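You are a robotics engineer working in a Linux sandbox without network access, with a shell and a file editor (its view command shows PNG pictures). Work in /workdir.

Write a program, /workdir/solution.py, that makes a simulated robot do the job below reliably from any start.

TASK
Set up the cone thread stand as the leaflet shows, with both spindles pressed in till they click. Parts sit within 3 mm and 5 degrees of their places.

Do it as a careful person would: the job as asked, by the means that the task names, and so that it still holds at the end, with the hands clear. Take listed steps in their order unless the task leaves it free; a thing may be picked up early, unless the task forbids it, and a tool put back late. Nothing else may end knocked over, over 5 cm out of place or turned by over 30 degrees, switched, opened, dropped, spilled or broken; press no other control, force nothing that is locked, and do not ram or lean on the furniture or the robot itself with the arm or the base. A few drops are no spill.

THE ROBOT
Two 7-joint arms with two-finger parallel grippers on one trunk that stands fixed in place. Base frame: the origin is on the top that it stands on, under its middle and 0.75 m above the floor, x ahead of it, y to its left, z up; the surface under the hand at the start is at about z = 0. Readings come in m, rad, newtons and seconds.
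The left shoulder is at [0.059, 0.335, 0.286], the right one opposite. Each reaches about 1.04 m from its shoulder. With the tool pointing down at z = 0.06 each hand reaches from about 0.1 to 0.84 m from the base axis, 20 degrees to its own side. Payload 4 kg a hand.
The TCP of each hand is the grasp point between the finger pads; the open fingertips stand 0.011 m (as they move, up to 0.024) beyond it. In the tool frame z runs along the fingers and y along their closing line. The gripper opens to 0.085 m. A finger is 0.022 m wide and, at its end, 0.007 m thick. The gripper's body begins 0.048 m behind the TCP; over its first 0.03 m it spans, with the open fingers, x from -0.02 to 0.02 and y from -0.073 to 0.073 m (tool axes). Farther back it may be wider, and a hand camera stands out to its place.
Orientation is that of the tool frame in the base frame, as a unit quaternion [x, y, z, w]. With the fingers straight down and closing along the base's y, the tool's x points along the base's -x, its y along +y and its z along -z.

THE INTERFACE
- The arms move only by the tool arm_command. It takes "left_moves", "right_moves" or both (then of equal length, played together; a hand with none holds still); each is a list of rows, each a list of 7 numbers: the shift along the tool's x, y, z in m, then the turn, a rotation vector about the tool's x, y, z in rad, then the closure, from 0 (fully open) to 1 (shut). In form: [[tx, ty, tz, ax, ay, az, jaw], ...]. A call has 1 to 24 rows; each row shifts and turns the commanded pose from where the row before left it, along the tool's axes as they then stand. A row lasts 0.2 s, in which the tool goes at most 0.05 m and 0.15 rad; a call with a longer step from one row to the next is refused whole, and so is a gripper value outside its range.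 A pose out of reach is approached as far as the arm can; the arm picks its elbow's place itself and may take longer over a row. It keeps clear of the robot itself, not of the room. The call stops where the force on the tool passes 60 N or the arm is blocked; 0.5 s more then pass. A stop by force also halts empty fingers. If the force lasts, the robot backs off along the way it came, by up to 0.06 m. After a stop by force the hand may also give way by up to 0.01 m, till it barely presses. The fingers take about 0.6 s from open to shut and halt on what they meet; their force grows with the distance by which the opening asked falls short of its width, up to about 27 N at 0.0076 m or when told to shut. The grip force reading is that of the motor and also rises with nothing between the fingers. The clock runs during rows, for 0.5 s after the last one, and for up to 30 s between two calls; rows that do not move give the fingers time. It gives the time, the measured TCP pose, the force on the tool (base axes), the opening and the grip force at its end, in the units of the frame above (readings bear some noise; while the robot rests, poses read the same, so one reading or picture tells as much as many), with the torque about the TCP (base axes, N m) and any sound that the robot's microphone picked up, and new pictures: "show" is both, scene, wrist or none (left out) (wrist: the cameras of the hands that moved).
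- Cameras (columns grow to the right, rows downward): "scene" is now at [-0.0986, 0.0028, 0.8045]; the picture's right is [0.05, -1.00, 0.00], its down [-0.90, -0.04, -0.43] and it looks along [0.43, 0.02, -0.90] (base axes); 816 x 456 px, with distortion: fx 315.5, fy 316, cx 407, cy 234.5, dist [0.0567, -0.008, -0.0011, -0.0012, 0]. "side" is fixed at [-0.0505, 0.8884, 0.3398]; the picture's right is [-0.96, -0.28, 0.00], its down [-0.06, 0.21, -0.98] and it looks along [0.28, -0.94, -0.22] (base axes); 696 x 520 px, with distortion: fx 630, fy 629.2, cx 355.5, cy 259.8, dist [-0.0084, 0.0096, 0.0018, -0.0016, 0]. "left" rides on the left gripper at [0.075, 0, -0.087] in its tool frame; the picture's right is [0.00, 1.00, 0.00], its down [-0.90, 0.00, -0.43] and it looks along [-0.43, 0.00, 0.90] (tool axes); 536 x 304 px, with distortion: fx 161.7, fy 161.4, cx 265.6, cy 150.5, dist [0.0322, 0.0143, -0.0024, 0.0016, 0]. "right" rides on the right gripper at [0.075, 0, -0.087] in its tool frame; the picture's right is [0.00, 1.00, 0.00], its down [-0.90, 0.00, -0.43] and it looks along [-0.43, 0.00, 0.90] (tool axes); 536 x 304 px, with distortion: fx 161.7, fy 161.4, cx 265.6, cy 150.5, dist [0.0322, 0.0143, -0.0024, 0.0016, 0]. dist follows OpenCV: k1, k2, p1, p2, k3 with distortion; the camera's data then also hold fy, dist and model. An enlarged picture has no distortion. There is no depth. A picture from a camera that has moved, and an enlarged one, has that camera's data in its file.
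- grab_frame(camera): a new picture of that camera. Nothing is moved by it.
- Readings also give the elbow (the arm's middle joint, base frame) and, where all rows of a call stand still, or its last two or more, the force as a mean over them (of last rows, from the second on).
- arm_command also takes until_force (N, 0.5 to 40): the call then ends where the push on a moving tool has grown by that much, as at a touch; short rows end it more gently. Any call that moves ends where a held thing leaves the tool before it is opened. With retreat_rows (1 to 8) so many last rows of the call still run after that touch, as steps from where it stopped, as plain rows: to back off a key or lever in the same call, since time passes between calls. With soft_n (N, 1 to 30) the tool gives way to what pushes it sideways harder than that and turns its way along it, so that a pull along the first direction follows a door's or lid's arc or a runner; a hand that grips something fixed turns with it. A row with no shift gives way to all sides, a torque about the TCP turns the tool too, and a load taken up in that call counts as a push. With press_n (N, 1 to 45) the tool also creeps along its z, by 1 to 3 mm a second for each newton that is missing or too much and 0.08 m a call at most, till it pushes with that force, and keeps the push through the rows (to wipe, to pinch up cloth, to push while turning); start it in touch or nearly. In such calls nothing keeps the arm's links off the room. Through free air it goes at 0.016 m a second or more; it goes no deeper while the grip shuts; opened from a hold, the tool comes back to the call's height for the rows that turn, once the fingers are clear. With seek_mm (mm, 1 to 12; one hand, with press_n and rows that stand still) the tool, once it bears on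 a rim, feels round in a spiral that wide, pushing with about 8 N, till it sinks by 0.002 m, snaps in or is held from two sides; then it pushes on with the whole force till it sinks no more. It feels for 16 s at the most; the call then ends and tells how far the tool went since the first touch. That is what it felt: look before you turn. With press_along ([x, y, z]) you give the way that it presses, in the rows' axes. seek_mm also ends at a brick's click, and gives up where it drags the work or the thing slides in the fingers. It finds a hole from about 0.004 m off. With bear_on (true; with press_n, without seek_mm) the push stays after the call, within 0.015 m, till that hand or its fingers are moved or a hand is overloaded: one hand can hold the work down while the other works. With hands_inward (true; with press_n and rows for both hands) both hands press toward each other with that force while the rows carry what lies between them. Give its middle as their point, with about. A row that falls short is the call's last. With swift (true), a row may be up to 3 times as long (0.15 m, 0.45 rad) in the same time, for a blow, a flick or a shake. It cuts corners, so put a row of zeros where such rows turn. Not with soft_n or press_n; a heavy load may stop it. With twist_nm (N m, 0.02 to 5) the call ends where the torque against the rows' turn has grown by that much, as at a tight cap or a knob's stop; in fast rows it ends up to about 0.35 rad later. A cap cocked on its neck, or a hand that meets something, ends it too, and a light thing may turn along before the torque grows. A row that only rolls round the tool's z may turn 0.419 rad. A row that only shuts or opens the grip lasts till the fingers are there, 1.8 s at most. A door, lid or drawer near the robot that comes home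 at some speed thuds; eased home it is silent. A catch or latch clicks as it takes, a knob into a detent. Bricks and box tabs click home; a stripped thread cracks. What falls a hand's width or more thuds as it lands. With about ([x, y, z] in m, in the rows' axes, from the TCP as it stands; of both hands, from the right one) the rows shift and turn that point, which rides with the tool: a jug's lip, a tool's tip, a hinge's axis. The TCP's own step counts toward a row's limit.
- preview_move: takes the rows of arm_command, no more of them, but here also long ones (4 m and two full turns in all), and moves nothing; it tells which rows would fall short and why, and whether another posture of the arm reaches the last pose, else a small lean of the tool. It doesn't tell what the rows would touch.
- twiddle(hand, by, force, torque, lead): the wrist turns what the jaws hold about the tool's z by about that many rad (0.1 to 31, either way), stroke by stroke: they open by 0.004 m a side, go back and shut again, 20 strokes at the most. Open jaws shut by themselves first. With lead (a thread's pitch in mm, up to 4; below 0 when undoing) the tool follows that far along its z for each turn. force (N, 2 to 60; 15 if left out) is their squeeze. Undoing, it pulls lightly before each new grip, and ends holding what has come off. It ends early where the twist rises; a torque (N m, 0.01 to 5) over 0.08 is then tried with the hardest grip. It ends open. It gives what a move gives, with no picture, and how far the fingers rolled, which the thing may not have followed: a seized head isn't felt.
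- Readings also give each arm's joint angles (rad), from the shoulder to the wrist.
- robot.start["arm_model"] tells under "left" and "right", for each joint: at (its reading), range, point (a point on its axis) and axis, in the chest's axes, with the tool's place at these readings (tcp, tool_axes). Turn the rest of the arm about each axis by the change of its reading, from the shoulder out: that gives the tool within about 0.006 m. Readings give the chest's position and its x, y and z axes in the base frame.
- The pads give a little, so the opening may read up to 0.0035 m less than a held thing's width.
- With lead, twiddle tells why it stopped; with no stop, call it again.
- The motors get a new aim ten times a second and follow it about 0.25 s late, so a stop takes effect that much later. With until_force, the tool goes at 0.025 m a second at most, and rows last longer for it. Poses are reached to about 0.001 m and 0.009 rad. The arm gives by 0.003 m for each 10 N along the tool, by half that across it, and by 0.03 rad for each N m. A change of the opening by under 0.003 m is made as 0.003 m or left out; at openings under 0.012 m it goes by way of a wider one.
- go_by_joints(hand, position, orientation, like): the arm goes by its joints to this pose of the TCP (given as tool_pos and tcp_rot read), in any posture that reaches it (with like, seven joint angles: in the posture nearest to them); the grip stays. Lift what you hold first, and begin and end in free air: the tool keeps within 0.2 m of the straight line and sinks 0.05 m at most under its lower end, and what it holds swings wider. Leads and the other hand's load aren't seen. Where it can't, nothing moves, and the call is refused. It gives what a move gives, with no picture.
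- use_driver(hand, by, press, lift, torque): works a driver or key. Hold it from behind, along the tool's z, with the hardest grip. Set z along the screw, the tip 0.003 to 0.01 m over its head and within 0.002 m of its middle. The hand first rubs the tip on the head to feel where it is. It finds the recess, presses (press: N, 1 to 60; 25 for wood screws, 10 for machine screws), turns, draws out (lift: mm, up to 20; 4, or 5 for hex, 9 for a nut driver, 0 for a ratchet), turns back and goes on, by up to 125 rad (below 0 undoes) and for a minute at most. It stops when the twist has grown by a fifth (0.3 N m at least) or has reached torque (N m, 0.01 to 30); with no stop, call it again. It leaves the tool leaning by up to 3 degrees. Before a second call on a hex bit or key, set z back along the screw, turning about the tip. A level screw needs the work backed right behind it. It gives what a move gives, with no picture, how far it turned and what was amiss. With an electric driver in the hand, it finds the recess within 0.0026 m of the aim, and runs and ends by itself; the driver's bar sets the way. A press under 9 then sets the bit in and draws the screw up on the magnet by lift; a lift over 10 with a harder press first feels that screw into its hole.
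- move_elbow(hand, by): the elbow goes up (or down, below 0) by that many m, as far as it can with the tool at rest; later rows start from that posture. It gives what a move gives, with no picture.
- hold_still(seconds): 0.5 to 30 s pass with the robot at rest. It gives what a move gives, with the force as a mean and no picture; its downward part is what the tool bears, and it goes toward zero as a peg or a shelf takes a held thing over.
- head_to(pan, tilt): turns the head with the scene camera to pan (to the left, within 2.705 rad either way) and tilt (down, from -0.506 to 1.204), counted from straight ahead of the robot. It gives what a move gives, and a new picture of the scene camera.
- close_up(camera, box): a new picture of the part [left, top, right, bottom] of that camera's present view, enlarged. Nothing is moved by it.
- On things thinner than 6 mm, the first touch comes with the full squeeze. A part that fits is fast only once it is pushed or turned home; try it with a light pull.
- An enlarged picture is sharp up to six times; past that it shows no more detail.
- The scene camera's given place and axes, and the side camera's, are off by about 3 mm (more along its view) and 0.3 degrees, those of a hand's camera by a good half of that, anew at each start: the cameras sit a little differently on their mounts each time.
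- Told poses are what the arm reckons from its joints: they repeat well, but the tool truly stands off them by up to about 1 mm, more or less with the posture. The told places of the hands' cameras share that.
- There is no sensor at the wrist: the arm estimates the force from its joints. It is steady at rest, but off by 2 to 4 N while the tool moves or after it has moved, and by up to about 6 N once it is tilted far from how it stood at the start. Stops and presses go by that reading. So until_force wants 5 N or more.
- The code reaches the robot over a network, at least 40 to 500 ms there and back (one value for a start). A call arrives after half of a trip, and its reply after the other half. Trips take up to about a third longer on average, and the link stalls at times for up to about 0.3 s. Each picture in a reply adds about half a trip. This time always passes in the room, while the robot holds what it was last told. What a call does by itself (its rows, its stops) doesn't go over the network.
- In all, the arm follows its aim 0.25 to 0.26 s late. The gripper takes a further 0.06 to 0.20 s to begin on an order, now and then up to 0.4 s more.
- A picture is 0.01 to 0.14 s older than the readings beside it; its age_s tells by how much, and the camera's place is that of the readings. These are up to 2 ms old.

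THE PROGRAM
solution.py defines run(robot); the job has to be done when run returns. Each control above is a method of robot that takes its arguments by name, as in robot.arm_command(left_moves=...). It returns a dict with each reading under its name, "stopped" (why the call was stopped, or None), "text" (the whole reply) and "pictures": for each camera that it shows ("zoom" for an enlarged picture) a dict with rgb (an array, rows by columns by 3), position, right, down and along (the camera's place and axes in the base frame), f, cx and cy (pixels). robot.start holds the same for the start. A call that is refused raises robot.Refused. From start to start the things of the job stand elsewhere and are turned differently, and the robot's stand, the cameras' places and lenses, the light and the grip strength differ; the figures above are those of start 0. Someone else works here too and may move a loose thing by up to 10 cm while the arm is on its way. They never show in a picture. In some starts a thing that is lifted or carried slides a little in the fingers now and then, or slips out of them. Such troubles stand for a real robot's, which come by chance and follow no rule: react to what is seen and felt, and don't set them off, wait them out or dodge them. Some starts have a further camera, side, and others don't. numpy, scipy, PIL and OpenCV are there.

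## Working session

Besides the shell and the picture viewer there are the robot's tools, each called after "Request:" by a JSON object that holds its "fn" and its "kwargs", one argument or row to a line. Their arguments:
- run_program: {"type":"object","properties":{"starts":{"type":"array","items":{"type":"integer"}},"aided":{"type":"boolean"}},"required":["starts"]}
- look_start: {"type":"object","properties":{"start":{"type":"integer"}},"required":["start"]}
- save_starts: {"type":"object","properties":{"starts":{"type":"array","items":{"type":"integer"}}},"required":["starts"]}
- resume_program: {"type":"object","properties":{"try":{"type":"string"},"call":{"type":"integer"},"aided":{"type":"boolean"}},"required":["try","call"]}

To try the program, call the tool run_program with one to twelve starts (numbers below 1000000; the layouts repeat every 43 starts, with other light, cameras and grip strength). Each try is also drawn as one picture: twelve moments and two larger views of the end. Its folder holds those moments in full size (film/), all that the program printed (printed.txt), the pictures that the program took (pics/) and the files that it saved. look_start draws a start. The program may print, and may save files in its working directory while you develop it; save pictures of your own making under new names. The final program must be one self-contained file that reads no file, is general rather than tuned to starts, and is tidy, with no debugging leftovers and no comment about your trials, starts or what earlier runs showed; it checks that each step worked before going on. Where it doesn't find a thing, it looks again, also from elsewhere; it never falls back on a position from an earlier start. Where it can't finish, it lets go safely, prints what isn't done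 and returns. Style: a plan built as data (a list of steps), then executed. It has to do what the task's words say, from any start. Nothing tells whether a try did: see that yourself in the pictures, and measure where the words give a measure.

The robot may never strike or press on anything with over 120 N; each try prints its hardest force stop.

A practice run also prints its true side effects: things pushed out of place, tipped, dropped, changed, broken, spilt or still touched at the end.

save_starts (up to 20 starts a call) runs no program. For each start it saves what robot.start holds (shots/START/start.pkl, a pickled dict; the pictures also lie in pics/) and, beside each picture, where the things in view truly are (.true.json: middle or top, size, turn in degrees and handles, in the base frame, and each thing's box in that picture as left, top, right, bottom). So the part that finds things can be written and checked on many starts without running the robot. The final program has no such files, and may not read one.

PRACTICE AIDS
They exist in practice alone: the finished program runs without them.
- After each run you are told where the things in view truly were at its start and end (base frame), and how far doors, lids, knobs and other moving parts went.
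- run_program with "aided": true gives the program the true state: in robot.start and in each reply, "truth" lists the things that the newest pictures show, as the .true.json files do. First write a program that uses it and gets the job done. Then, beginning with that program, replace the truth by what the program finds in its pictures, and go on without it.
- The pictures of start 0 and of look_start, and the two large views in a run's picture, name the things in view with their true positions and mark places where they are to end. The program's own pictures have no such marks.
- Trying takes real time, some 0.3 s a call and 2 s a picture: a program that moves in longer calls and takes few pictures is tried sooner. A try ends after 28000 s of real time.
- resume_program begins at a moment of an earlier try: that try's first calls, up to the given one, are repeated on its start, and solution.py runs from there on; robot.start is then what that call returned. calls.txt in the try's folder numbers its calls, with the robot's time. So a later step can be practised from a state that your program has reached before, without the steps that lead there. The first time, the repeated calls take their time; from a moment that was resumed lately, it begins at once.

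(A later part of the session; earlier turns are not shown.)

```bash
cd /workdir; cat > /tmp/a.py <<'E'
import json,glob,pickle
for s in range(43):
    d=json.load(open(f'shots/{s}/pics/000_scene.true.json'))
    print('---',s, 'side' if glob.glob(f'shots/{s}/pics/*side.png') else '')
    o=[]
    for t in d['things']:
        if 'size' not in t: o.append(str(t)); continue
        nm=t['name'].replace('thread ','').replace('stand ','')
        o.append(f"{nm}{t['centre'][0]:.3f},{t['centre'][1]:.3f},{t['foot_top_z'][0]:.3f}@{t['yaw']:.0f}"+(f" TILT{t['tilt']}" if t['tilt'] else ''))
    print('  '+' | '.join(o))
st=pickle.load(open('shots/0/start.pkl','rb'))
for k,v in st.items():
    if k!='pictures': print(k,v)
print({k:(v if k!='rgb' else v.shape) for k,v in st['pictures']['scene'].items()})
E
python3 /tmp/a.py
```

```text
--- 0 side
  base0.286,0.059,0.000@-107 | cone holder0.176,0.290,0.008@155 | cone0.069,-0.235,0.000@147 | cone holder0.288,0.242,0.008@-79 | cone0.254,-0.159,0.008@-34 | guide mast0.315,-0.195,0.008@-90 | spindle0.310,0.335,0.008@-90 | spindle0.310,0.285,0.008@-90 | leaflet0.533,0.166,0.000@-89 | cone board0.255,-0.195,0.000@-90 | spindle board0.255,0.285,0.000@-90
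--- 1 side
  base0.313,-0.012,0.000@-18 | cone holder0.295,0.307,0.008@-86 | cone0.251,-0.332,0.008@102 | cone holder0.217,0.177,0.008@-97 | cone0.287,-0.197,0.008@25 | guide mast0.360,-0.247,0.008@-88 | spindle0.360,0.285,0.008@-90 | spindle0.360,0.235,0.008@-90 | leaflet0.551,-0.081,0.000@-89 | cone board0.300,-0.248,0.000@-88 | spindle board0.305,0.235,0.000@-90
--- 2 side
  base0.246,0.015,0.000@-72 | cone holder0.373,0.146,0.000@-145 | cone0.193,-0.362,0.000@-68 | cone holder0.302,0.302,0.008@-7 | cone0.318,-0.164,0.008@105 | guide mast0.377,-0.227,0.008@-84 | spindle0.362,0.322,0.008@-81 | spindle0.370,0.273,0.008@-81 | leaflet0.569,0.097,0.000@-92 | spindle board0.315,0.264,0.000@-81 | cone board0.317,-0.233,0.000@-84 | {'name': 'doll quilt', 'centre': [0.434, 0.464, 0.021], 'corners': [[0.541, 0.369, 0.01], [0.516, 0.541, 0.001], [0.34, 0.518, 0.025], [0.343, 0.368, 0.013]], 'top_z': 0.063, 'own_corners': [[0.407, 0.5, 0.001], [0.343, 0.368, 0.013], [0.494, 0.376, 0.001], [0.448, 0.553, 0.005]], 'lies_open': 0.28, 'box': [184, 186, 272, 259]}
--- 3 side
  base0.310,0.007,0.000@6 | cone holder0.314,0.279,0.008@-117 | cone0.234,-0.365,0.000@46 | cone holder0.324,0.190,0.008@-100 | cone0.268,-0.159,0.008@-159 | guide mast0.363,-0.239,0.008@-91 | spindle0.376,0.307,0.008@-90 | spindle0.377,0.257,0.008@-90 | leaflet0.576,-0.079,0.000@-88 | cone board0.303,-0.238,0.000@-91 | spindle board0.322,0.257,0.000@-90
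--- 4 side
  base0.254,-0.026,0.000@147 | cone holder0.413,0.200,-0.001@8 TILT18 | cone0.199,-0.273,0.008@-3 | cone holder0.252,0.136,-0.002@-13 TILT18 | cone0.261,-0.165,0.008@-6 | guide mast0.351,-0.241,0.008@-88 | spindle0.337,0.301,0.008@-76 | spindle0.349,0.252,0.008@-76 | leaflet0.554,-0.052,0.000@-89 | cone board0.291,-0.243,0.000@-88 | spindle board0.295,0.239,0.000@-76 | {'name': 'doll quilt', 'centre': [0.434, 0.464, 0.021], 'corners': [[0.541, 0.369, 0.01], [0.516, 0.541, 0.001], [0.34, 0.518, 0.025], [0.343, 0.368, 0.013]], 'top_z': 0.063, 'own_corners': [[0.407, 0.5, 0.001], [0.343, 0.368, 0.013], [0.494, 0.375, 0.001], [0.448, 0.553, 0.005]], 'lies_open': 0.28, 'box': [124, 161, 227, 248]}
--- 5 side
  base0.235,0.025,0.000@113 | cone holder0.396,0.133,0.000@-93 | cone0.236,-0.324,0.008@151 | cone holder0.234,0.207,-0.001@111 TILT20 | cone0.160,-0.096,-0.016@-162 TILT96 | guide mast0.354,-0.253,0.008@-91 | spindle0.378,0.310,0.008@-82 | spindle0.386,0.260,0.008@-82 | leaflet0.546,-0.105,0.000@-93 | spindle board0.331,0.252,0.000@-82 | cone board0.294,-0.253,0.000@-91 | {'name': 'doll quilt', 'centre': [0.434, 0.464, 0.021], 'corners': [[0.541, 0.369, 0.01], [0.516, 0.541, 0.001], [0.34, 0.518, 0.025], [0.343, 0.368, 0.013]], 'top_z': 0.063, 'own_corners': [[0.407, 0.5, 0.001], [0.343, 0.368, 0.013], [0.494, 0.375, 0.001], [0.448, 0.553, 0.005]], 'lies_open': 0.28, 'box': [206, 187, 283, 252]}
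--- 6 side
  base0.232,-0.134,0.000@166 | cone holder0.156,0.034,-0.003@-42 TILT20 | cone0.199,-0.568,-0.019@11 TILT96 | cone holder0.366,0.046,-0.002@20 TILT17 | cone0.257,-0.365,0.008@59 | guide mast0.315,-0.395,0.008@-90 | spindle0.308,0.139,0.008@-86 | spindle0.311,0.089,0.008@-86 | leaflet0.529,-0.222,0.000@-86 | cone board0.255,-0.395,0.000@-90 | spindle board0.256,0.086,0.000@-86
--- 7 side
  base0.216,0.073,0.000@-54 | cone holder0.145,0.232,0.000@156 | cone0.092,-0.215,0.000@116 | cone holder0.359,0.258,0.008@-59 | cone0.137,-0.021,-0.016@-48 TILT96 | guide mast0.318,-0.214,0.008@-92 | spindle0.332,0.355,0.008@-95 | spindle0.327,0.305,0.008@-95 | leaflet0.507,-0.015,0.000@-83 | spindle board0.273,0.310,0.000@-95 | {'name': 'doll quilt', 'centre': [0.384, 0.514, 0.021], 'corners': [[0.491, 0.419, 0.01], [0.466, 0.591, 0.001], [0.29, 0.568, 0.025], [0.293, 0.418, 0.013]], 'top_z': 0.063, 'own_corners': [[0.357, 0.55, 0.001], [0.293, 0.418, 0.013], [0.444, 0.426, 0.001], [0.398, 0.603, 0.005]], 'lies_open': 0.28, 'box': [196, 170, 287, 242]} | cone board0.258,-0.212,0.000@-92
--- 8 side
  base0.282,-0.025,0.000@91 | cone holder0.195,0.184,0.000@82 | cone0.136,-0.256,-0.016@82 TILT96 | cone holder0.380,0.194,0.008@81 | cone0.288,-0.178,0.008@21 | guide mast0.365,-0.245,0.008@-90 | spindle0.363,0.287,0.008@-84 | spindle0.369,0.237,0.008@-84 | leaflet0.556,-0.086,0.000@-83 | cone board0.305,-0.245,0.000@-90 | spindle board0.314,0.231,0.000@-84 | {'name': 'doll quilt', 'centre': [0.434, 0.464, 0.021], 'corners': [[0.541, 0.369, 0.01], [0.516, 0.541, 0.001], [0.34, 0.518, 0.025], [0.343, 0.368, 0.013]], 'top_z': 0.063, 'own_corners': [[0.407, 0.5, 0.001], [0.343, 0.368, 0.013], [0.494, 0.375, 0.001], [0.448, 0.553, 0.005]], 'lies_open': 0.28, 'box': [135, 224, 231, 307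]}
--- 9 side
  base0.215,0.020,0.000@158 | cone holder0.302,0.210,0.008@-29 | cone0.185,-0.297,0.000@-128 | cone holder0.236,0.152,0.008@-175 | cone0.231,-0.187,0.008@74 | guide mast0.380,-0.248,0.008@-93 | spindle0.344,0.285,0.008@-85 | spindle0.348,0.235,0.008@-85 | leaflet0.579,-0.121,0.000@-87 | spindle board0.293,0.230,0.000@-85 | cone board0.320,-0.245,0.000@-93 | {'name': 'doll quilt', 'centre': [0.434, 0.464, 0.021], 'corners': [[0.541, 0.369, 0.01], [0.516, 0.541, 0.001], [0.34, 0.518, 0.025], [0.343, 0.368, 0.013]], 'top_z': 0.063, 'own_corners': [[0.407, 0.5, 0.001], [0.343, 0.368, 0.013], [0.494, 0.375, 0.001], [0.448, 0.553, 0.005]], 'lies_open': 0.28, 'box': [251, 143, 330, 206]}
--- 10 side
  base0.218,-0.028,0.000@84 | cone holder0.244,0.138,-0.002@65 TILT14 | cone0.160,-0.321,0.000@-33 | cone holder0.407,0.148,-0.002@-25 TILT18 | cone0.293,-0.214,0.008@15 | guide mast0.365,-0.245,0.008@-90 | spindle0.360,0.285,0.008@-90 | spindle0.360,0.235,0.008@-90 | leaflet0.556,-0.008,0.000@-87 | cone board0.305,-0.245,0.000@-90 | spindle board0.305,0.235,0.000@-90
--- 11 side
  base0.183,-0.180,0.000@104 | cone holder0.222,0.054,0.008@61 | cone0.185,-0.483,0.008@10 | cone holder0.300,-0.011,0.008@63 | cone0.277,-0.411,0.008@115 | guide mast0.334,-0.439,0.008@-87 | spindle0.310,0.085,0.008@-90 | spindle0.310,0.035,0.008@-90 | leaflet0.521,-0.252,0.000@-95 | cone board0.274,-0.442,0.000@-87 | spindle board0.255,0.035,0.000@-90 | {'name': 'doll quilt', 'centre': [0.384, 0.264, 0.021], 'corners': [[0.491, 0.169, 0.01], [0.466, 0.341, 0.001], [0.29, 0.318, 0.025], [0.293, 0.168, 0.013]], 'top_z': 0.063, 'own_corners': [[0.357, 0.3, 0.001], [0.293, 0.168, 0.013], [0.444, 0.176, 0.001], [0.398, 0.353, 0.005]], 'lies_open': 0.28, 'box': [106, 250, 222, 359]}
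--- 12 side
  base0.305,-0.191,0.000@21 | cone holder0.269,0.169,0.008@124 | cone0.238,-0.564,-0.016@-21 TILT96 | cone holder0.275,-0.006,-0.002@30 TILT14 | cone0.306,-0.327,0.008@117 | guide mast0.363,-0.393,0.008@-89 | spindle0.360,0.135,0.008@-94 | spindle0.356,0.085,0.008@-94 | cone board0.303,-0.395,0.000@-89 | leaflet0.537,-0.221,0.000@-89 | spindle board0.302,0.088,0.000@-94
--- 13 side
  base0.236,0.012,0.000@-123 | cone holder0.307,0.161,0.008@8 | cone0.158,-0.387,-0.016@-53 TILT96 | cone holder0.275,0.297,0.008@24 | cone0.265,-0.181,0.008@-53 | guide mast0.349,-0.253,0.008@-95 | spindle0.349,0.276,0.008@-95 | spindle0.345,0.226,0.008@-95 | leaflet0.566,0.087,0.000@-86 | cone board0.289,-0.248,0.000@-95 | spindle board0.290,0.230,0.000@-95
--- 14 side
  base0.327,-0.001,0.000@49 | cone holder0.307,0.319,0.008@-24 | cone0.255,-0.408,-0.016@151 TILT96 | cone holder0.279,0.165,-0.001@164 TILT17 | cone0.296,-0.190,0.008@-146 | guide mast0.365,-0.245,0.008@-90 | spindle0.361,0.302,0.008@-94 | spindle0.357,0.252,0.008@-94 | leaflet0.556,0.032,0.000@-94 | spindle board0.303,0.255,0.000@-94 | cone board0.305,-0.245,0.000@-90 | {'name': 'doll quilt', 'centre': [0.434, 0.464, 0.021], 'corners': [[0.541, 0.369, 0.01], [0.516, 0.541, 0.001], [0.34, 0.518, 0.025], [0.343, 0.368, 0.013]], 'top_z': 0.063, 'own_corners': [[0.407, 0.5, 0.001], [0.343, 0.368, 0.013], [0.494, 0.375, 0.001], [0.448, 0.553, 0.005]], 'lies_open': 0.28, 'box': [200, 208, 277, 273]}
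--- 15 side
  base0.239,-0.178,0.000@-64 | cone holder0.350,0.039,0.008@9 | cone0.153,-0.542,-0.019@137 TILT96 | cone holder0.241,0.008,0.008@-175 | cone0.230,-0.379,0.008@77 | guide mast0.365,-0.395,0.008@-90 | spindle0.360,0.135,0.008@-90 | spindle0.360,0.085,0.008@-90 | spindle board0.305,0.085,0.000@-90 | leaflet0.537,-0.226,0.000@-84 | cone board0.305,-0.395,0.000@-90 | {'name': 'doll quilt', 'centre': [0.434, 0.314, 0.021], 'corners': [[0.541, 0.219, 0.01], [0.516, 0.391, 0.001], [0.34, 0.368, 0.025], [0.343, 0.218, 0.013]], 'top_z': 0.063, 'own_corners': [[0.407, 0.35, 0.001], [0.343, 0.218, 0.013], [0.494, 0.225, 0.001], [0.448, 0.403, 0.005]], 'lies_open': 0.28, 'box': [75, 325, 194, 443]}
--- 16 side
  base0.219,-0.227,0.000@69 | cone holder0.328,-0.061,-0.001@-98 TILT14 | cone0.158,-0.617,-0.016@-30 TILT96 | cone holder0.245,-0.003,0.008@46 | cone0.183,-0.408,0.008@161 | guide mast0.315,-0.445,0.008@-90 | spindle0.310,0.085,0.008@-90 | spindle0.310,0.035,0.008@-90 | leaflet0.513,-0.174,0.000@-98 | cone board0.255,-0.445,0.000@-90 | spindle board0.255,0.035,0.000@-90
--- 17 side
  base0.243,-0.125,0.000@24 | cone holder0.242,0.127,0.008@26 | cone0.194,-0.442,0.008@-110 | cone holder0.201,0.025,0.008@-81 | cone0.131,-0.250,-0.019@42 TILT96 | guide mast0.324,-0.389,0.008@-92 | spindle0.311,0.128,0.008@-91 | spindle0.310,0.078,0.008@-91 | leaflet0.504,-0.201,0.000@-84 | spindle board0.255,0.079,0.000@-91 | cone board0.264,-0.387,0.000@-92
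--- 18 side
  base0.314,0.005,0.000@-124 | cone holder0.360,0.162,0.008@64 | cone0.246,-0.281,0.008@153 | cone holder0.218,0.192,0.008@33 | cone0.181,-0.112,-0.019@42 TILT96 | guide mast0.395,-0.244,0.008@-87 | spindle0.358,0.275,0.008@-95 | spindle0.353,0.225,0.008@-95 | leaflet0.559,-0.036,0.000@-90 | spindle board0.299,0.231,0.000@-95 | cone board0.335,-0.247,0.000@-87 | {'name': 'doll quilt', 'centre': [0.434, 0.464, 0.021], 'corners': [[0.541, 0.369, 0.01], [0.516, 0.541, 0.001], [0.34, 0.518, 0.025], [0.343, 0.368, 0.013]], 'top_z': 0.063, 'own_corners': [[0.407, 0.5, 0.001], [0.343, 0.368, 0.013], [0.494, 0.375, 0.001], [0.448, 0.553, 0.005]], 'lies_open': 0.28, 'box': [205, 188, 286, 255]}
--- 19 side
  base0.331,-0.011,0.000@-110 | cone holder0.237,0.252,0.008@25 | cone0.249,-0.289,0.008@67 | cone holder0.417,0.213,0.000@94 TILT17 | cone0.267,-0.184,0.008@15 | guide mast0.376,-0.234,0.008@-83 | spindle0.366,0.293,0.008@-90 | spindle0.366,0.243,0.008@-90 | leaflet0.569,0.003,0.000@-88 | cone board0.317,-0.242,0.000@-83 | spindle board0.311,0.243,0.000@-90
--- 20 side
  base0.263,0.158,0.000@155 | cone holder0.250,0.383,0.008@-159 | cone0.092,-0.213,0.000@144 | cone holder0.149,0.331,0.000@-164 | cone0.216,-0.001,0.008@-176 | guide mast0.304,-0.076,0.008@-90 | spindle0.294,0.445,0.008@-71 | spindle0.310,0.398,0.008@-71 | {'name': 'doll quilt', 'centre': [0.384, 0.614, 0.021], 'corners': [[0.491, 0.519, 0.01], [0.466, 0.691, 0.001], [0.29, 0.668, 0.025], [0.293, 0.518, 0.013]], 'top_z': 0.063, 'own_corners': [[0.357, 0.65, 0.001], [0.293, 0.518, 0.013], [0.444, 0.526, 0.001], [0.398, 0.703, 0.005]], 'lies_open': 0.28, 'box': [206, 117, 279, 186]} | leaflet0.518,0.079,0.000@-85 | spindle board0.258,0.380,0.000@-71 | cone board0.244,-0.076,0.000@-90
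--- 21 side
  base0.286,0.016,0.000@16 | cone holder0.204,0.318,0.008@-90 | cone0.081,-0.217,0.000@-131 | cone holder0.167,0.217,0.008@-52 | cone0.246,-0.129,0.008@-155 | guide mast0.329,-0.194,0.008@-84 | spindle0.304,0.329,0.008@-90 | spindle0.304,0.279,0.008@-90 | leaflet0.517,0.069,0.000@-93 | spindle board0.249,0.278,0.000@-90 | cone board0.269,-0.200,0.000@-84
--- 22 side
  base0.251,0.006,0.000@-10 | cone holder0.242,0.327,-0.001@80 TILT13 | cone0.190,-0.337,0.000@-168 | cone holder0.280,0.150,0.008@-141 | cone0.299,-0.196,0.008@39 | guide mast0.379,-0.274,0.008@-94 | spindle0.350,0.278,0.008@-90 | spindle0.350,0.228,0.008@-90 | leaflet0.547,0.055,0.000@-92 | cone board0.319,-0.270,0.000@-94 | spindle board0.295,0.228,0.000@-90 | {'name': 'doll quilt', 'centre': [0.434, 0.464, 0.021], 'corners': [[0.541, 0.369, 0.01], [0.516, 0.541, 0.001], [0.34, 0.518, 0.025], [0.343, 0.368, 0.013]], 'top_z': 0.063, 'own_corners': [[0.407, 0.5, 0.001], [0.343, 0.368, 0.013], [0.494, 0.375, 0.001], [0.448, 0.553, 0.005]], 'lies_open': 0.28, 'box': [136, 260, 232, 344]}
--- 23 side
  base0.263,-0.105,0.000@11 | cone holder0.253,0.159,0.008@7 | cone0.221,-0.475,0.008@-21 | cone holder0.274,0.062,0.008@-167 | cone0.258,-0.391,0.008@165 | guide mast0.350,-0.406,0.008@-93 | spindle0.361,0.139,0.008@-91 | spindle0.360,0.089,0.008@-91 | leaflet0.562,-0.045,0.000@-84 | cone board0.290,-0.403,0.000@-93 | spindle board0.305,0.090,0.000@-91
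--- 24 side
  base0.263,-0.159,0.000@-179 | cone holder0.210,0.075,0.008@-40 | cone0.260,-0.391,0.008@-90 | cone holder0.338,0.086,0.008@143 | cone0.242,-0.223,-0.011@55 TILT63 | guide mast0.365,-0.345,0.008@-90 | spindle0.344,0.201,0.008@-87 | spindle0.346,0.151,0.008@-87 | leaflet0.561,-0.094,0.000@-89 | cone board0.305,-0.345,0.000@-90 | spindle board0.291,0.148,0.000@-87
--- 25 side
  base0.282,-0.013,0.000@7 | cone holder0.414,0.253,-0.003@-126 TILT16 | cone0.212,-0.292,0.008@-108 | cone holder0.200,0.143,0.000@-121 | cone0.307,-0.214,0.008@-16 | guide mast0.368,-0.242,0.008@-93 | spindle0.360,0.294,0.008@-89 | spindle0.361,0.244,0.008@-89 | leaflet0.589,-0.071,0.000@-88 | cone board0.308,-0.239,0.000@-93 | spindle board0.306,0.242,0.000@-89
--- 26 side
  base0.250,-0.025,0.000@176 | cone holder0.254,0.329,-0.002@20 TILT18 | cone0.230,-0.310,0.008@149 | cone holder0.405,0.188,-0.003@49 TILT15 | cone0.284,-0.193,0.008@-115 | guide mast0.360,-0.243,0.008@-91 | spindle0.360,0.278,0.008@-96 | spindle0.355,0.229,0.008@-96 | leaflet0.584,0.004,0.000@-90 | cone board0.300,-0.242,0.000@-91 | spindle board0.300,0.234,0.000@-96
--- 27 side
  base0.311,-0.215,0.000@-2 | cone holder0.292,0.065,0.008@146 | cone0.196,-0.589,-0.016@-47 TILT96 | cone holder0.271,-0.058,-0.003@-152 TILT20 | cone0.165,-0.385,-0.019@81 TILT96 | guide mast0.381,-0.456,0.008@-97 | spindle0.363,0.076,0.008@-93 | spindle0.360,0.026,0.008@-93 | leaflet0.578,-0.144,0.000@-94 | cone board0.321,-0.448,0.000@-97 | spindle board0.305,0.029,0.000@-93 | {'name': 'doll quilt', 'centre': [0.434, 0.264, 0.021], 'corners': [[0.541, 0.169, 0.01], [0.516, 0.341, 0.001], [0.34, 0.318, 0.025], [0.343, 0.168, 0.013]], 'top_z': 0.063, 'own_corners': [[0.407, 0.3, 0.001], [0.343, 0.168, 0.013], [0.494, 0.176, 0.001], [0.448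, 0.353, 0.005]], 'lies_open': 0.28, 'box': [98, 332, 214, 447]}
--- 28 side
  base0.254,0.035,0.000@4 | cone holder0.242,0.249,0.008@125 | cone0.237,-0.319,0.008@-91 | cone holder0.286,0.159,-0.002@72 TILT19 | cone0.235,-0.088,-0.019@-178 TILT96 | guide mast0.382,-0.242,0.008@-88 | spindle0.374,0.302,0.008@-88 | spindle0.376,0.252,0.008@-88 | leaflet0.563,0.024,0.000@-99 | spindle board0.321,0.250,0.000@-88 | cone board0.322,-0.244,0.000@-88 | {'name': 'doll quilt', 'centre': [0.434, 0.464, 0.021], 'corners': [[0.541, 0.369, 0.01], [0.516, 0.541, 0.001], [0.34, 0.518, 0.025], [0.343, 0.368, 0.013]], 'top_z': 0.063, 'own_corners': [[0.407, 0.5, 0.001], [0.343, 0.368, 0.013], [0.494, 0.375, 0.001], [0.448, 0.553, 0.005]], 'lies_open': 0.28, 'box': [159, 192, 253, 272]}
--- 29 side
  base0.245,0.021,0.000@-80 | cone holder0.270,0.249,0.008@138 | cone0.189,-0.419,-0.019@152 TILT96 | cone holder0.407,0.213,0.000@-90 TILT18 | cone0.256,-0.100,-0.004@-167 TILT71 | guide mast0.369,-0.248,0.008@-89 | spindle0.359,0.298,0.008@-92 | spindle0.357,0.248,0.008@-92 | leaflet0.581,0.026,0.000@-89 | cone board0.309,-0.249,0.000@-89 | spindle board0.302,0.250,0.000@-92
--- 30 side
  base0.227,-0.091,0.000@93 | cone holder0.208,0.188,0.008@-73 | cone0.170,-0.416,0.008@171 | cone holder0.360,0.091,-0.001@-19 TILT17 | cone0.213,-0.204,-0.011@56 TILT64 | guide mast0.306,-0.340,0.008@-90 | spindle0.325,0.185,0.008@-100 | spindle0.316,0.136,0.008@-100 | leaflet0.502,-0.016,0.000@-87 | spindle board0.262,0.146,0.000@-100 | cone board0.246,-0.340,0.000@-90
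--- 31 side
  base0.321,0.099,0.000@-133 | cone holder0.413,0.328,-0.002@-153 TILT16 | cone0.145,-0.253,0.000@-129 | cone holder0.279,0.284,0.008@47 | cone0.280,-0.147,0.008@-104 | guide mast0.364,-0.134,0.008@-86 | spindle0.360,0.385,0.008@-90 | spindle0.360,0.335,0.008@-90 | cone board0.304,-0.138,0.000@-86 | leaflet0.561,0.115,0.000@-89 | spindle board0.305,0.335,0.000@-90 | {'name': 'doll quilt', 'centre': [0.434, 0.564, 0.021], 'corners': [[0.541, 0.469, 0.01], [0.516, 0.641, 0.001], [0.34, 0.618, 0.025], [0.343, 0.468, 0.013]], 'top_z': 0.063, 'own_corners': [[0.407, 0.6, 0.001], [0.343, 0.468, 0.013], [0.494, 0.475, 0.001], [0.448, 0.653, 0.005]], 'lies_open': 0.28, 'box': [179, 139, 268, 211]}
--- 32 side
  base0.228,-0.165,0.000@-60 | cone holder0.374,0.028,0.008@-76 | cone0.151,-0.424,-0.016@-133 TILT96 | cone holder0.202,0.086,-0.001@83 TILT15 | cone0.170,-0.324,-0.016@87 TILT96 | guide mast0.377,-0.448,0.008@-106 | spindle0.363,0.145,0.008@-86 | spindle0.366,0.095,0.008@-86 | leaflet0.545,-0.028,0.000@-93 | cone board0.319,-0.431,0.000@-106 | spindle board0.312,0.092,0.000@-86
--- 33 side
  base0.328,0.002,0.000@5 | cone holder0.263,0.173,0.008@9 | cone0.186,-0.296,0.000@86 | cone holder0.377,0.190,0.008@-125 | cone0.241,-0.181,0.008@31 | guide mast0.376,-0.249,0.008@-95 | spindle0.343,0.307,0.008@-81 | spindle0.351,0.257,0.008@-81 | leaflet0.562,0.020,0.000@-94 | cone board0.316,-0.244,0.000@-95 | spindle board0.297,0.249,0.000@-81
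--- 34 side
  base0.216,0.060,0.000@80 | cone holder0.186,0.330,0.008@-71 | cone0.070,-0.233,0.000@156 | cone holder0.350,0.242,0.008@-122 | cone0.178,-0.163,0.008@112 | guide mast0.315,-0.195,0.008@-90 | spindle0.304,0.361,0.008@-83 | spindle0.309,0.312,0.008@-83 | leaflet0.502,-0.070,0.000@-92 | cone board0.255,-0.195,0.000@-90 | spindle board0.255,0.305,0.000@-83 | {'name': 'doll quilt', 'centre': [0.384, 0.514, 0.021], 'corners': [[0.491, 0.419, 0.01], [0.466, 0.591, 0.001], [0.29, 0.568, 0.025], [0.293, 0.418, 0.013]], 'top_z': 0.063, 'own_corners': [[0.357, 0.55, 0.001], [0.293, 0.418, 0.013], [0.444, 0.426, 0.001], [0.398, 0.603, 0.005]], 'lies_open': 0.28, 'box': [152, 157, 255, 241]}
--- 35 side
  base0.330,0.012,0.000@-126 | cone holder0.299,0.262,0.008@-83 | cone0.133,-0.265,-0.016@84 TILT96 | cone holder0.337,0.190,0.008@-47 | cone0.276,-0.221,0.008@-170 | guide mast0.365,-0.245,0.008@-90 | spindle0.346,0.290,0.008@-83 | spindle0.352,0.240,0.008@-83 | leaflet0.571,0.067,0.000@-84 | cone board0.305,-0.245,0.000@-90 | spindle board0.297,0.234,0.000@-83
--- 36 side
  base0.232,0.110,0.000@178 | cone holder0.347,0.268,0.008@1 | cone0.097,-0.239,0.000@18 | cone holder0.225,0.306,-0.002@21 TILT17 | cone0.224,0.015,-0.016@168 TILT96 | guide mast0.368,-0.147,0.008@-90 | spindle0.388,0.389,0.008@-91 | spindle0.387,0.339,0.008@-91 | cone board0.308,-0.146,0.000@-90 | spindle board0.332,0.340,0.000@-91 | leaflet0.567,0.162,0.000@-88 | {'name': 'doll quilt', 'centre': [0.434, 0.564, 0.021], 'corners': [[0.541, 0.469, 0.01], [0.516, 0.641, 0.001], [0.34, 0.618, 0.025], [0.343, 0.468, 0.013]], 'top_z': 0.063, 'own_corners': [[0.407, 0.6, 0.001], [0.343, 0.468, 0.013], [0.494, 0.475, 0.001], [0.448, 0.653, 0.005]], 'lies_open': 0.28, 'box': [253, 95, 335, 160]}
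--- 37 side
  base0.263,0.094,0.000@-35 | cone holder0.290,0.390,0.008@-57 | cone0.153,-0.242,0.000@-49 | cone holder0.231,0.267,0.008@-128 | cone0.340,-0.089,0.008@153 | guide mast0.389,-0.158,0.008@-103 | spindle0.360,0.385,0.008@-90 | spindle0.360,0.335,0.008@-90 | spindle board0.305,0.335,0.000@-90 | leaflet0.582,0.031,0.000@-89 | cone board0.331,-0.144,0.000@-103 | {'name': 'doll quilt', 'centre': [0.434, 0.564, 0.021], 'corners': [[0.541, 0.469, 0.01], [0.516, 0.641, 0.001], [0.34, 0.618, 0.025], [0.343, 0.468, 0.013]], 'top_z': 0.063, 'own_corners': [[0.407, 0.6, 0.001], [0.343, 0.468, 0.013], [0.494, 0.475, 0.001], [0.448, 0.653, 0.005]], 'lies_open': 0.28, 'box': [201, 156, 284, 221]}
--- 38 side
  base0.297,0.123,0.000@27 | cone holder0.256,0.428,-0.002@-110 TILT18 | cone0.097,-0.185,0.000@131 | cone holder0.255,0.333,0.008@-138 | cone0.294,-0.060,0.008@146 | guide mast0.371,-0.140,0.008@-93 | spindle0.354,0.389,0.008@-89 | spindle0.354,0.339,0.008@-89 | cone board0.311,-0.136,0.000@-93 | leaflet0.546,0.177,0.000@-94 | {'name': 'doll quilt', 'centre': [0.434, 0.564, 0.021], 'corners': [[0.541, 0.469, 0.01], [0.516, 0.641, 0.001], [0.34, 0.618, 0.025], [0.343, 0.468, 0.013]], 'top_z': 0.063, 'own_corners': [[0.407, 0.6, 0.001], [0.343, 0.468, 0.013], [0.494, 0.475, 0.001], [0.448, 0.653, 0.005]], 'lies_open': 0.28, 'box': [236, 82, 296, 156]} | spindle board0.299,0.338,0.000@-89
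--- 39 side
  base0.223,-0.016,0.000@158 | cone holder0.367,0.164,0.008@-39 | cone0.257,-0.415,-0.008@9 TILT96 | cone holder0.237,0.314,0.008@163 | cone0.263,-0.236,0.008@170 | guide mast0.365,-0.245,0.008@-90 | spindle0.357,0.289,0.008@-92 | spindle0.356,0.239,0.008@-92 | leaflet0.548,0.040,0.000@-84 | cone board0.305,-0.245,0.000@-90 | spindle board0.301,0.241,0.000@-92
--- 40 side
  base0.339,0.014,0.000@97 | cone holder0.286,0.163,0.008@-50 | cone0.229,-0.331,0.008@-112 | cone holder0.213,0.205,0.008@-123 | cone0.153,-0.177,-0.008@-108 TILT96 | guide mast0.373,-0.279,0.008@-100 | spindle0.347,0.285,0.008@-90 | spindle0.347,0.235,0.008@-90 | cone board0.314,-0.268,0.000@-100 | leaflet0.546,0.090,0.000@-89 | spindle board0.292,0.235,0.000@-90
--- 41 side
  base0.325,0.053,0.000@-2 | cone holder0.206,0.243,0.000@-54 TILT15 | cone0.049,-0.212,0.000@-148 | cone holder0.413,0.409,-0.001@-1 TILT18 | cone0.274,-0.117,0.008@-169 | guide mast0.365,-0.145,0.008@-90 | spindle0.364,0.387,0.008@-87 | spindle0.366,0.337,0.008@-87 | spindle board0.311,0.334,0.000@-87 | {'name': 'doll quilt', 'centre': [0.434, 0.564, 0.021], 'corners': [[0.541, 0.469, 0.01], [0.516, 0.641, 0.001], [0.34, 0.618, 0.025], [0.343, 0.468, 0.013]], 'top_z': 0.063, 'own_corners': [[0.407, 0.6, 0.001], [0.343, 0.468, 0.013], [0.494, 0.476, 0.001], [0.448, 0.653, 0.005]], 'lies_open': 0.28, 'box': [238, 125, 286, 188]} | cone board0.305,-0.145,0.000@-90 | leaflet0.578,0.033,0.000@-88
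--- 42 side
  base0.275,-0.024,0.000@-34 | cone holder0.206,0.213,-0.002@-161 TILT17 | cone0.147,-0.289,-0.016@96 TILT96 | cone holder0.226,0.138,-0.002@-73 TILT13 | cone0.318,-0.219,0.008@31 | guide mast0.379,-0.255,0.008@-92 | spindle0.363,0.296,0.008@-87 | spindle0.366,0.246,0.008@-87 | leaflet0.575,0.006,0.000@-91 | spindle board0.311,0.243,0.000@-87 | cone board0.320,-0.253,0.000@-92 | {'name': 'doll quilt', 'centre': [0.434, 0.464, 0.021], 'corners': [[0.541, 0.369, 0.01], [0.516, 0.541, 0.001], [0.34, 0.518, 0.025], [0.343, 0.368, 0.013]], 'top_z': 0.063, 'own_corners': [[0.407, 0.5, 0.001], [0.343, 0.368, 0.013], [0.494, 0.375, 0.001], [0.448, 0.553, 0.005]], 'lies_open': 0.28, 'box': [210, 177, 291, 243]}
stopped None
text t: 0.0
left_tool_pos: [0.431, 0.1607, 0.3064]
left_tcp_rot: [0.0, 1.0, 0.0, 0.001]
left_wrist_force: [0.0, 0.0, 0.0]
left_torque: [0.0, 0.0, 0.0]
left_grip_width: 0.0852
left_gripper_force: 0.1
left_joint angles: [-0.119, 0.333, -0.749, 1.555, 0.23, 1.342, 2.487]
left_elbow: [0.1921, 0.353, 0.685]
right_tool_pos: [0.4419, -0.1287, 0.2806]
right_tcp_rot: [0.0, 1.0, 0.0, 0.001]
right_wrist_force: [0.0, 0.0, 0.0]
right_torque: [0.0, 0.0, 0.0]
right_grip_width: 0.0852
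right_gripper_force: 0.1
right_joint angles: [0.033, 0.391, -0.649, 1.545, 0.243, 1.286, 2.428]
right_elbow: [0.217, -0.332, 0.6759]
chest position: [0.0001, -0.0001, 0.2859]
chest axes: [[1.0, 0.0, 0.0], [0.0, 1.0, 0.0], [0.0, 0.0, 1.0]]
head pan, tilt: [0.045, 1.124]
t 0.0
left_tool_pos [0.431, 0.1607, 0.3064]
left_tcp_rot [0.0, 1.0, 0.0, 0.001]
left_wrist_force [0.0, 0.0, 0.0]
left_torque [0.0, 0.0, 0.0]
left_grip_width 0.0852
left_gripper_force 0.1
left_joint angles [-0.119, 0.333, -0.749, 1.555, 0.23, 1.342, 2.487]
left_elbow [0.1921, 0.353, 0.685]
right_tool_pos [0.4419, -0.1287, 0.2806]
right_tcp_rot [0.0, 1.0, 0.0, 0.001]
right_wrist_force [0.0, 0.0, 0.0]
right_torque [0.0, 0.0, 0.0]
right_grip_width 0.0852
right_gripper_force 0.1
right_joint angles [0.033, 0.391, -0.649, 1.545, 0.243, 1.286, 2.428]
right_elbow [0.217, -0.332, 0.6759]
chest position [0.0001, -0.0001, 0.2859]
chest axes [[1.0, 0.0, 0.0], [0.0, 1.0, 0.0], [0.0, 0.0, 1.0]]
head pan, tilt [0.045, 1.124]
arm_model {'left': {'at': [-0.11851, 0.33283, -0.7491, 1.55544, 0.23091, 1.34286, 2.48709], 'range': [[-3.05433, 3.05433], [-2.19911, 2.19911], [-3.05433, 3.05433], [0.03491, 2.53073], [-3.05433, 3.05433], [-2.04204, 2.04204], [-3.05433, 3.05433]], 'point': [[0.06, 0.33, -0.1283], [0.0594, 0.3353, 0.0], [0.1269, 0.3498, 0.1989], [0.1916, 0.3528, 0.3991], [0.3491, 0.2239, 0.3537], [0.4308, 0.1609, 0.3299], [0.4309, 0.1607, 0.1624]], 'axis': [[0.0, 0.0, -1.0], [-0.1182, 0.993, 0.0], [0.3244, 0.0386, 0.9451], [0.5526, 0.8032, -0.2225], [0.7726, -0.5938, -0.2247], [0.6095, 0.7928, 0.0005], [0.0013, -0.0003, -1.0]], 'slides': [False, False, False, False, False, False, False], 'tcp': [0.4311, 0.1606, 0.0204], 'tool_axes': [[-1.0, 0.0008, -0.0013], [0.0008, 1.0, -0.0003], [0.0013, -0.0003, -1.0]]}, 'right':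 {'at': [0.03299, 0.39113, -0.64874, 1.54427, 0.24278, 1.28666, 2.42775], 'range': [[-3.05433, 3.05433], [-2.19911, 2.19911], [-3.05433, 3.05433], [0.03491, 2.53073], [-3.05433, 3.05433], [-2.04204, 2.04204], [-3.05433, 3.05433]], 'point': [[0.06, -0.33, -0.1283], [0.0602, -0.3354, 0.0], [0.1405, -0.3391, 0.1945], [0.217, -0.3315, 0.3905], [0.3646, -0.1956, 0.3338], [0.4414, -0.1289, 0.3042], [0.4415, -0.1287, 0.1368]], 'axis': [[0.0, 0.0, 1.0], [-0.0329, 0.9995, 0.0], [-0.381, -0.0126, -0.9245], [-0.5845, 0.778, 0.2303], [-0.7262, -0.6283, 0.2791], [-0.6544, 0.7562, -0.0006], [-0.0013, -0.0004, 1.0]], 'slides': [False, False, False, False, False, False, False], 'tcp': [0.4417, -0.1287, -0.0053], 'tool_axes': [[-1.0, 0.0005, -0.0013], [0.0005, 1.0, 0.0004], [0.0013, 0.0004, -1.0]]}}
{'position': array([-0.0986,  0.0028,  0.8045]), 'right': array([ 0.0461, -0.9989,  0.    ]), 'down': array([-0.9006, -0.0415, -0.4327]), 'along': array([ 0.4322,  0.0199, -0.9015]), 'f': 315.5, 'cx': 407.0, 'cy': 234.5, 'fy': 316.0, 'dist': array([ 0.0567, -0.008 , -0.0011, -0.0012,  0.    ]), 'model': 'radial', 'age_s': 0.138, 'rgb': (456, 816, 3)}
```

```bash
cd /workdir; cat > solution.py <<'E'
import numpy as np
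from PIL import Image
def run(robot):
    def save(r,n):
        for k,p in r['pictures'].items():
            print(n,k,{a:b for a,b in p.items() if a!='rgb'},p['rgb'].shape)
    # move hands outwards and up
    r=robot.arm_command(left_moves=[[0.0,0.04,-0.015,0,0,0,0]]*7,right_moves=[[0.0,-0.04,-0.015,0,0,0,0]]*7,show='both')
    print(r['text'])
    save(r,'a')
    save(robot.close_up(camera='scene',box=[260,60,450,200]),'leaf')
    save(robot.close_up(camera='scene',box=[270,65,360,135]),'leaf')
    save(robot.close_up(camera='scene',box=[350,65,445,135]),'leaf')
    save(robot.close_up(camera='scene',box=[280,125,370,195]),'leaf')
    save(robot.close_up(camera='scene',box=[350,125,445,195]),'leaf')
    save(robot.close_up(camera='scene',box=[340,190,450,270]),'base')
    save(robot.close_up(camera='scene',box=[260,190,360,280]),'sp')
    save(robot.close_up(camera='scene',box=[440,170,550,340]),'mast')
    save(robot.close_up(camera='side',box=[0,160,240,440]),'leaf')
    save(robot.close_up(camera='side',box=[130,320,270,450]),'sp')
    save(robot.close_up(camera='side',box=[220,300,370,400]),'base')
    save(robot.close_up(camera='side',box=[280,170,390,330]),'mast')
E
```

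```text
(no output)
```

Request:
{"fn": "run_program", "kwargs": {
  "starts": [0]
}}

```text
start 0: the program ran to its end; ended at 4 s after 13 calls; force stops 0; side effects: none; picture: runs/004_start0/film.png
truly, at the start (base frame, m): thread stand base middle [0.286, 0.059, 0.017], turned -107.0 degrees; cone holder middle [0.176, 0.29, 0.027], turned 155.0 degrees; thread cone middle [0.069, -0.235, 0.043], turned 147.0 degrees; cone holder middle [0.288, 0.242, 0.027], turned -79.0 degrees; thread cone middle [0.254, -0.159, 0.051], turned -34.0 degrees; guide mast middle [0.315, -0.195, 0.121], turned -90.0 degrees; spindle middle [0.31, 0.335, 0.051], turned -90.0 degrees; spindle middle [0.31, 0.285, 0.051], turned -90.0 degrees; thread stand leaflet middle [0.533, 0.166, 0.133], turned -89.0 degrees; thread cone board middle [0.255, -0.195, 0.017], turned -90.0 degrees; spindle board middle [0.255, 0.285, 0.012], turned -90.0 degrees
truly, at the end (base frame, m): thread stand base middle [0.286, 0.059, 0.017], turned -107.0 degrees; cone holder middle [0.176, 0.29, 0.027], turned 155.0 degrees; thread cone middle [0.069, -0.235, 0.043], turned 147.0 degrees; cone holder middle [0.288, 0.242, 0.027], turned -79.0 degrees; thread cone middle [0.254, -0.159, 0.051], turned -34.0 degrees; guide mast middle [0.315, -0.195, 0.121], turned -90.0 degrees; spindle middle [0.31, 0.335, 0.051], turned -90.0 degrees; spindle middle [0.31, 0.285, 0.051], turned -90.0 degrees; doll quilt middle [0.384, 0.514, 0.021], its own corners [[0.357, 0.55, 0.001], [0.293, 0.418, 0.013], [0.444, 0.426, 0.001], [0.398, 0.603, 0.005]], 28% lying open; thread stand leaflet middle [0.533, 0.166, 0.133], turned -89.0 degrees
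([-0.9006, -0.0415, -0.4327]), 'along': array([ 0.4322,  0.0199, -0.9015]), 'f': 2103.8, 'cx': 470.3, 'cy': 1109.4, 'age_s': 0.121} (453, 816, 3)
leaf zoom {'position': array([-0.0986,  0.0028,  0.8045]), 'right': array([ 0.0461, -0.9989,  0.    ]), 'down': array([-0.9006, -0.0415, -0.4327]), 'along': array([ 0.4322,  0.0199, -0.9015]), 'f': 2057.4, 'cx': 937.0, 'cy': 706.4, 'age_s': 0.111} (453, 816, 3)
leaf zoom {'position': array([-0.0986,  0.0028,  0.8045]), 'right': array([ 0.0461, -0.9989,  0.    ]), 'down': array([-0.9006, -0.0415, -0.4327]), 'along': array([ 0.4322,  0.0199, -0.9015]), 'f': 2062.2, 'cx': 469.6, 'cy': 709.1, 'age_s': 0.124} (453, 816, 3)
base zoom {'position': array([-0.0986,  0.0028,  0.8045]), 'right': array([ 0.0461, -0.9989,  0.    ]), 'down': array([-0.9006, -0.0415, -0.4327]), 'along': array([ 0.4322,  0.0199, -0.9015]), 'f': 1791.1, 'cx': 475.4, 'cy': 251.6, 'age_s': 0.114} (453, 816, 3)
sp zoom {'position': array([-0.0986,  0.0028,  0.8045]), 'right': array([ 0.0461, -0.9989,  0.    ]), 'down': array([-0.9006, -0.0415, -0.4327]), 'along': array([ 0.4322,  0.0199, -0.9015]), 'f': 1594.4, 'cx': 892.9, 'cy': 223.6, 'age_s': 0.137} (453, 816, 3)
mast zoom {'position': array([-0.0986,  0.0028,  0.8045]), 'right': array([ 0.0461, -0.9989,  0.    ]), 'down': array([-0.9006, -0.0415, -0.4327]), 'along': array([ 0.4322,  0.0199, -0.9015]), 'f': 845.1, 'cx': 174.2, 'cy': 171.8, 'age_s': 0.127} (453, 816, 3)
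leaf zoom {'position': array([-0.0505,  0.8884,  0.3398]), 'right': array([-0.9592, -0.2827,  0.    ]), 'down': array([-0.0611,  0.2073, -0.9764]), 'along': array([ 0.276 , -0.9365, -0.2161]), 'f': 1161.6, 'cx': 655.4, 'cy': 185.0, 'age_s': 0.117} (517, 696, 3)
sp zoom {'position': array([-0.0505,  0.8884,  0.3398]), 'right': array([-0.9592, -0.2827,  0.    ]), 'down': array([-0.0611,  0.2073, -0.9764]), 'along': array([ 0.276 , -0.9365, -0.2161]), 'f': 2505.4, 'cx': 965.3, 'cy': -239.1, 'age_s': 0.107} (517, 696, 3)
base zoom {'position': array([-0.0505,  0.8884,  0.3398]), 'right': array([-0.9592, -0.2827,  0.    ]), 'down': array([-0.0611,  0.2073, -0.9764]), 'along': array([ 0.276 , -0.9365, -0.2161]), 'f': 2925.7, 'cx': 628.5, 'cy': -160.5, 'age_s': 0.13} (517, 696, 3)
mast zoom {'position': array([-0.0505,  0.8884,  0.3398]), 'right': array([-0.9592, -0.2827,  0.    ]), 'down': array([-0.0611,  0.2073, -0.9764]), 'along': array([ 0.276 , -0.9365, -0.2161]), 'f': 2032.5, 'cx': 413.9, 'cy': 290.4, 'age_s': 0.109} (517, 696, 3)
```

```bash
cd /workdir; ls -R runs/004_start0; cat runs/004_start0/calls.txt; head -30 runs/004_start0/printed.txt
```

```text
runs/004_start0:
calls.txt
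film
film.png
pics
printed.txt
solution.py

runs/004_start0/film:
00_0s.png
01_0s.png
02_0s.png
03_3s.png
04_3s.png
05_3s.png
06_3s.png
07_3s.png
08_3s.png
09_4s.png
10_4s.png
11_4s.png

runs/004_start0/pics:
000_left.json
000_left.png
000_right.json
000_right.png
000_scene.json
000_scene.png
000_side.json
000_side.png
001_left.json
001_left.png
001_right.json
001_right.png
001_scene.json
001_scene.png
002_zoom.json
002_zoom.png
003_zoom.json
003_zoom.png
004_zoom.json
004_zoom.png
005_zoom.json
005_zoom.png
006_zoom.json
006_zoom.png
007_zoom.json
007_zoom.png
008_zoom.json
008_zoom.png
009_zoom.json
009_zoom.png
010_zoom.json
010_zoom.png
011_zoom.json
011_zoom.png
012_zoom.json
012_zoom.png
013_zoom.json
013_zoom.png
1 3.0 s arm_command
2 3.2 s close_up
3 3.3 s close_up
4 3.4 s close_up
5 3.5 s close_up
6 3.5 s close_up
7 3.6 s close_up
8 3.7 s close_up
9 3.8 s close_up
10 3.9 s close_up
11 4.0 s close_up
12 4.1 s close_up
13 4.2 s close_up
t: 3.0
left_tool_pos: [0.431, 0.4403, 0.4107]
left_tcp_rot: [0.0, 1.0, 0.0, 0.001]
left_wrist_force: [0.1, 0.0, -0.2]
left_torque: [-0.12, -0.1, -0.08]
left_grip_width: 0.0852
left_gripper_force: 0.0
left_joint angles: [-1.105, 0.391, -1.264, 1.307, 0.375, 1.7, 3.058]
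left_elbow: [0.121, 0.4729, 0.6772]
right_tool_pos: [0.4411, -0.4092, 0.3856]
right_tcp_rot: [0.0, 1.0, 0.0, 0.001]
right_wrist_force: [-0.8, 0.1, 1.9]
right_torque: [0.11, 0.02, -0.07]
right_grip_width: 0.0852
right_gripper_force: 0.1
right_joint angles: [-0.949, 0.326, -1.059, 1.384, 0.283, 1.592, 3.063]
right_elbow: [0.1279, -0.44, 0.686]
left joints allow a turn about the tool's z of: [0.524, -6.283]
right joints allow a turn about the tool's z of: [6.283, -0.698]
chest position: [0.0001, -0.0001, 0.2859]
chest axes: [[1.0, 0.0, 0.0], [0.0, 1.0, 0.0], [0.0, 0.0, 1.0]]
head pan, tilt: [0.045, 1.124]
a scene {'position': array([-0.0986,  0.0028,  0.8045]), 'right': array([ 0.0461, -0.9989,  0.    ]), 'down': array([-0.9006, -0.0415, -0.4327]), 'along': array([ 0.4322,  0.0199, -0.9015]), 'f': 315.5, 'cx': 407.0, 'cy': 234.5, 'fy': 316.0, 'dist': array([ 0.0567, -0.008 , -0.0011, -0.0012,  0.    ]), 'model': 'radial', 'age_s': 0.136} (456, 816, 3)
a right {'position': array([ 0.366 , -0.4089,  0.4729]), 'right': array([ 4.e-04,  1.e+00, -3.e-04]), 'down': array([ 9.016e-01, -2.000e-04,  4.325e-01]), 'along': array([ 4.325e-01, -4.000e-04, -9.016e-01]), 'f': 161.7, 'cx': 265.6, 'cy': 150.5, 'fy': 161.4, 'dist': array([ 0.0322,  0.0143, -0.0024,  0.0016,  0.    ]), 'model': 'radial', 'age_s': 0.125} (304, 536, 3)
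a left {'position': array([0.3555, 0.4402, 0.4982]), 'right': array([9.e-04, 1.e+00, 3.e-04]), 'down': array([ 0.9017, -0.001 ,  0.4325]), 'along': array([ 0.4325, -0.    , -0.9017]), 'f': 161.7, 'cx': 265.6, 'cy': 150.5, 'fy': 161.4, 'dist': array([ 0.0322,  0.0143, -0.0024,  0.0016,  0.    ]), 'model': 'radial', 'age_s': 0.129} (304, 536, 3)
leaf zoom {'position': array([-0.0986,  0.0028,  0.8045]), 'right': array([ 0.0461, -0.9989,  0.    ]), 'down': array([-0.9006, -0.0415, -0.4327]), 'along': array([ 0.4322,  0.0199, -0.9015]), 'f': 1041.4, 'cx': 576.2, 'cy': 564.6, 'age_s': 0.108} (453, 816, 3)
leaf zoom {'position': array([-0.0986,  0.0028,  0.8045]), 'right': array([ 0.0461, -0.9989,  0.    ]), 'down': array([-0.9006, -0.0415, -0.4327]), 'along': array([ 0.4322,  0.0199, -0.9015]), 'f': 2081.5, 'cx': 1004.1, 'cy': 1096.6, 'age_s': 0.131} (453, 816, 3)
leaf zoom {'position': array([-0.0986,  0.0028,  0.8045]), 'right': array([ 0.0461, -0.9989,  0.    ]), 'down': array([-0.9006, -0.0415, -0.4327]), 'along': array([ 0.4322,  0.0199, -0.9015]), 'f': 2103.8, 'cx': 470.3, 'cy': 1109.4, 'age_s': 0.121} (453, 816, 3)
leaf zoom {'position': array([-0.0986,  0.0028,  0.8045]), 'right': array([ 0.0461, -0.9989,  0.    ]), 'down': array([-0.9006, -0.0415, -0.4327]), 'along': array([ 0.4322,  0.0199, -0.9015]), 'f': 2057.4, 'cx': 937.0, 'cy': 706.4, 'age_s': 0.111} (453, 816, 3)
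leaf zoom {'position': array([-0.0986,  0.0028,  0.8045]), 'right': array([ 0.0461, -0.9989,  0.    ]), 'down': array([-0.9006, -0.0415, -0.4327]), 'along': array([ 0.4322,  0.0199, -0.9015]), 'f': 2062.2, 'cx': 469.6, 'cy': 709.1, 'age_s': 0.124} (453, 816, 3)
```

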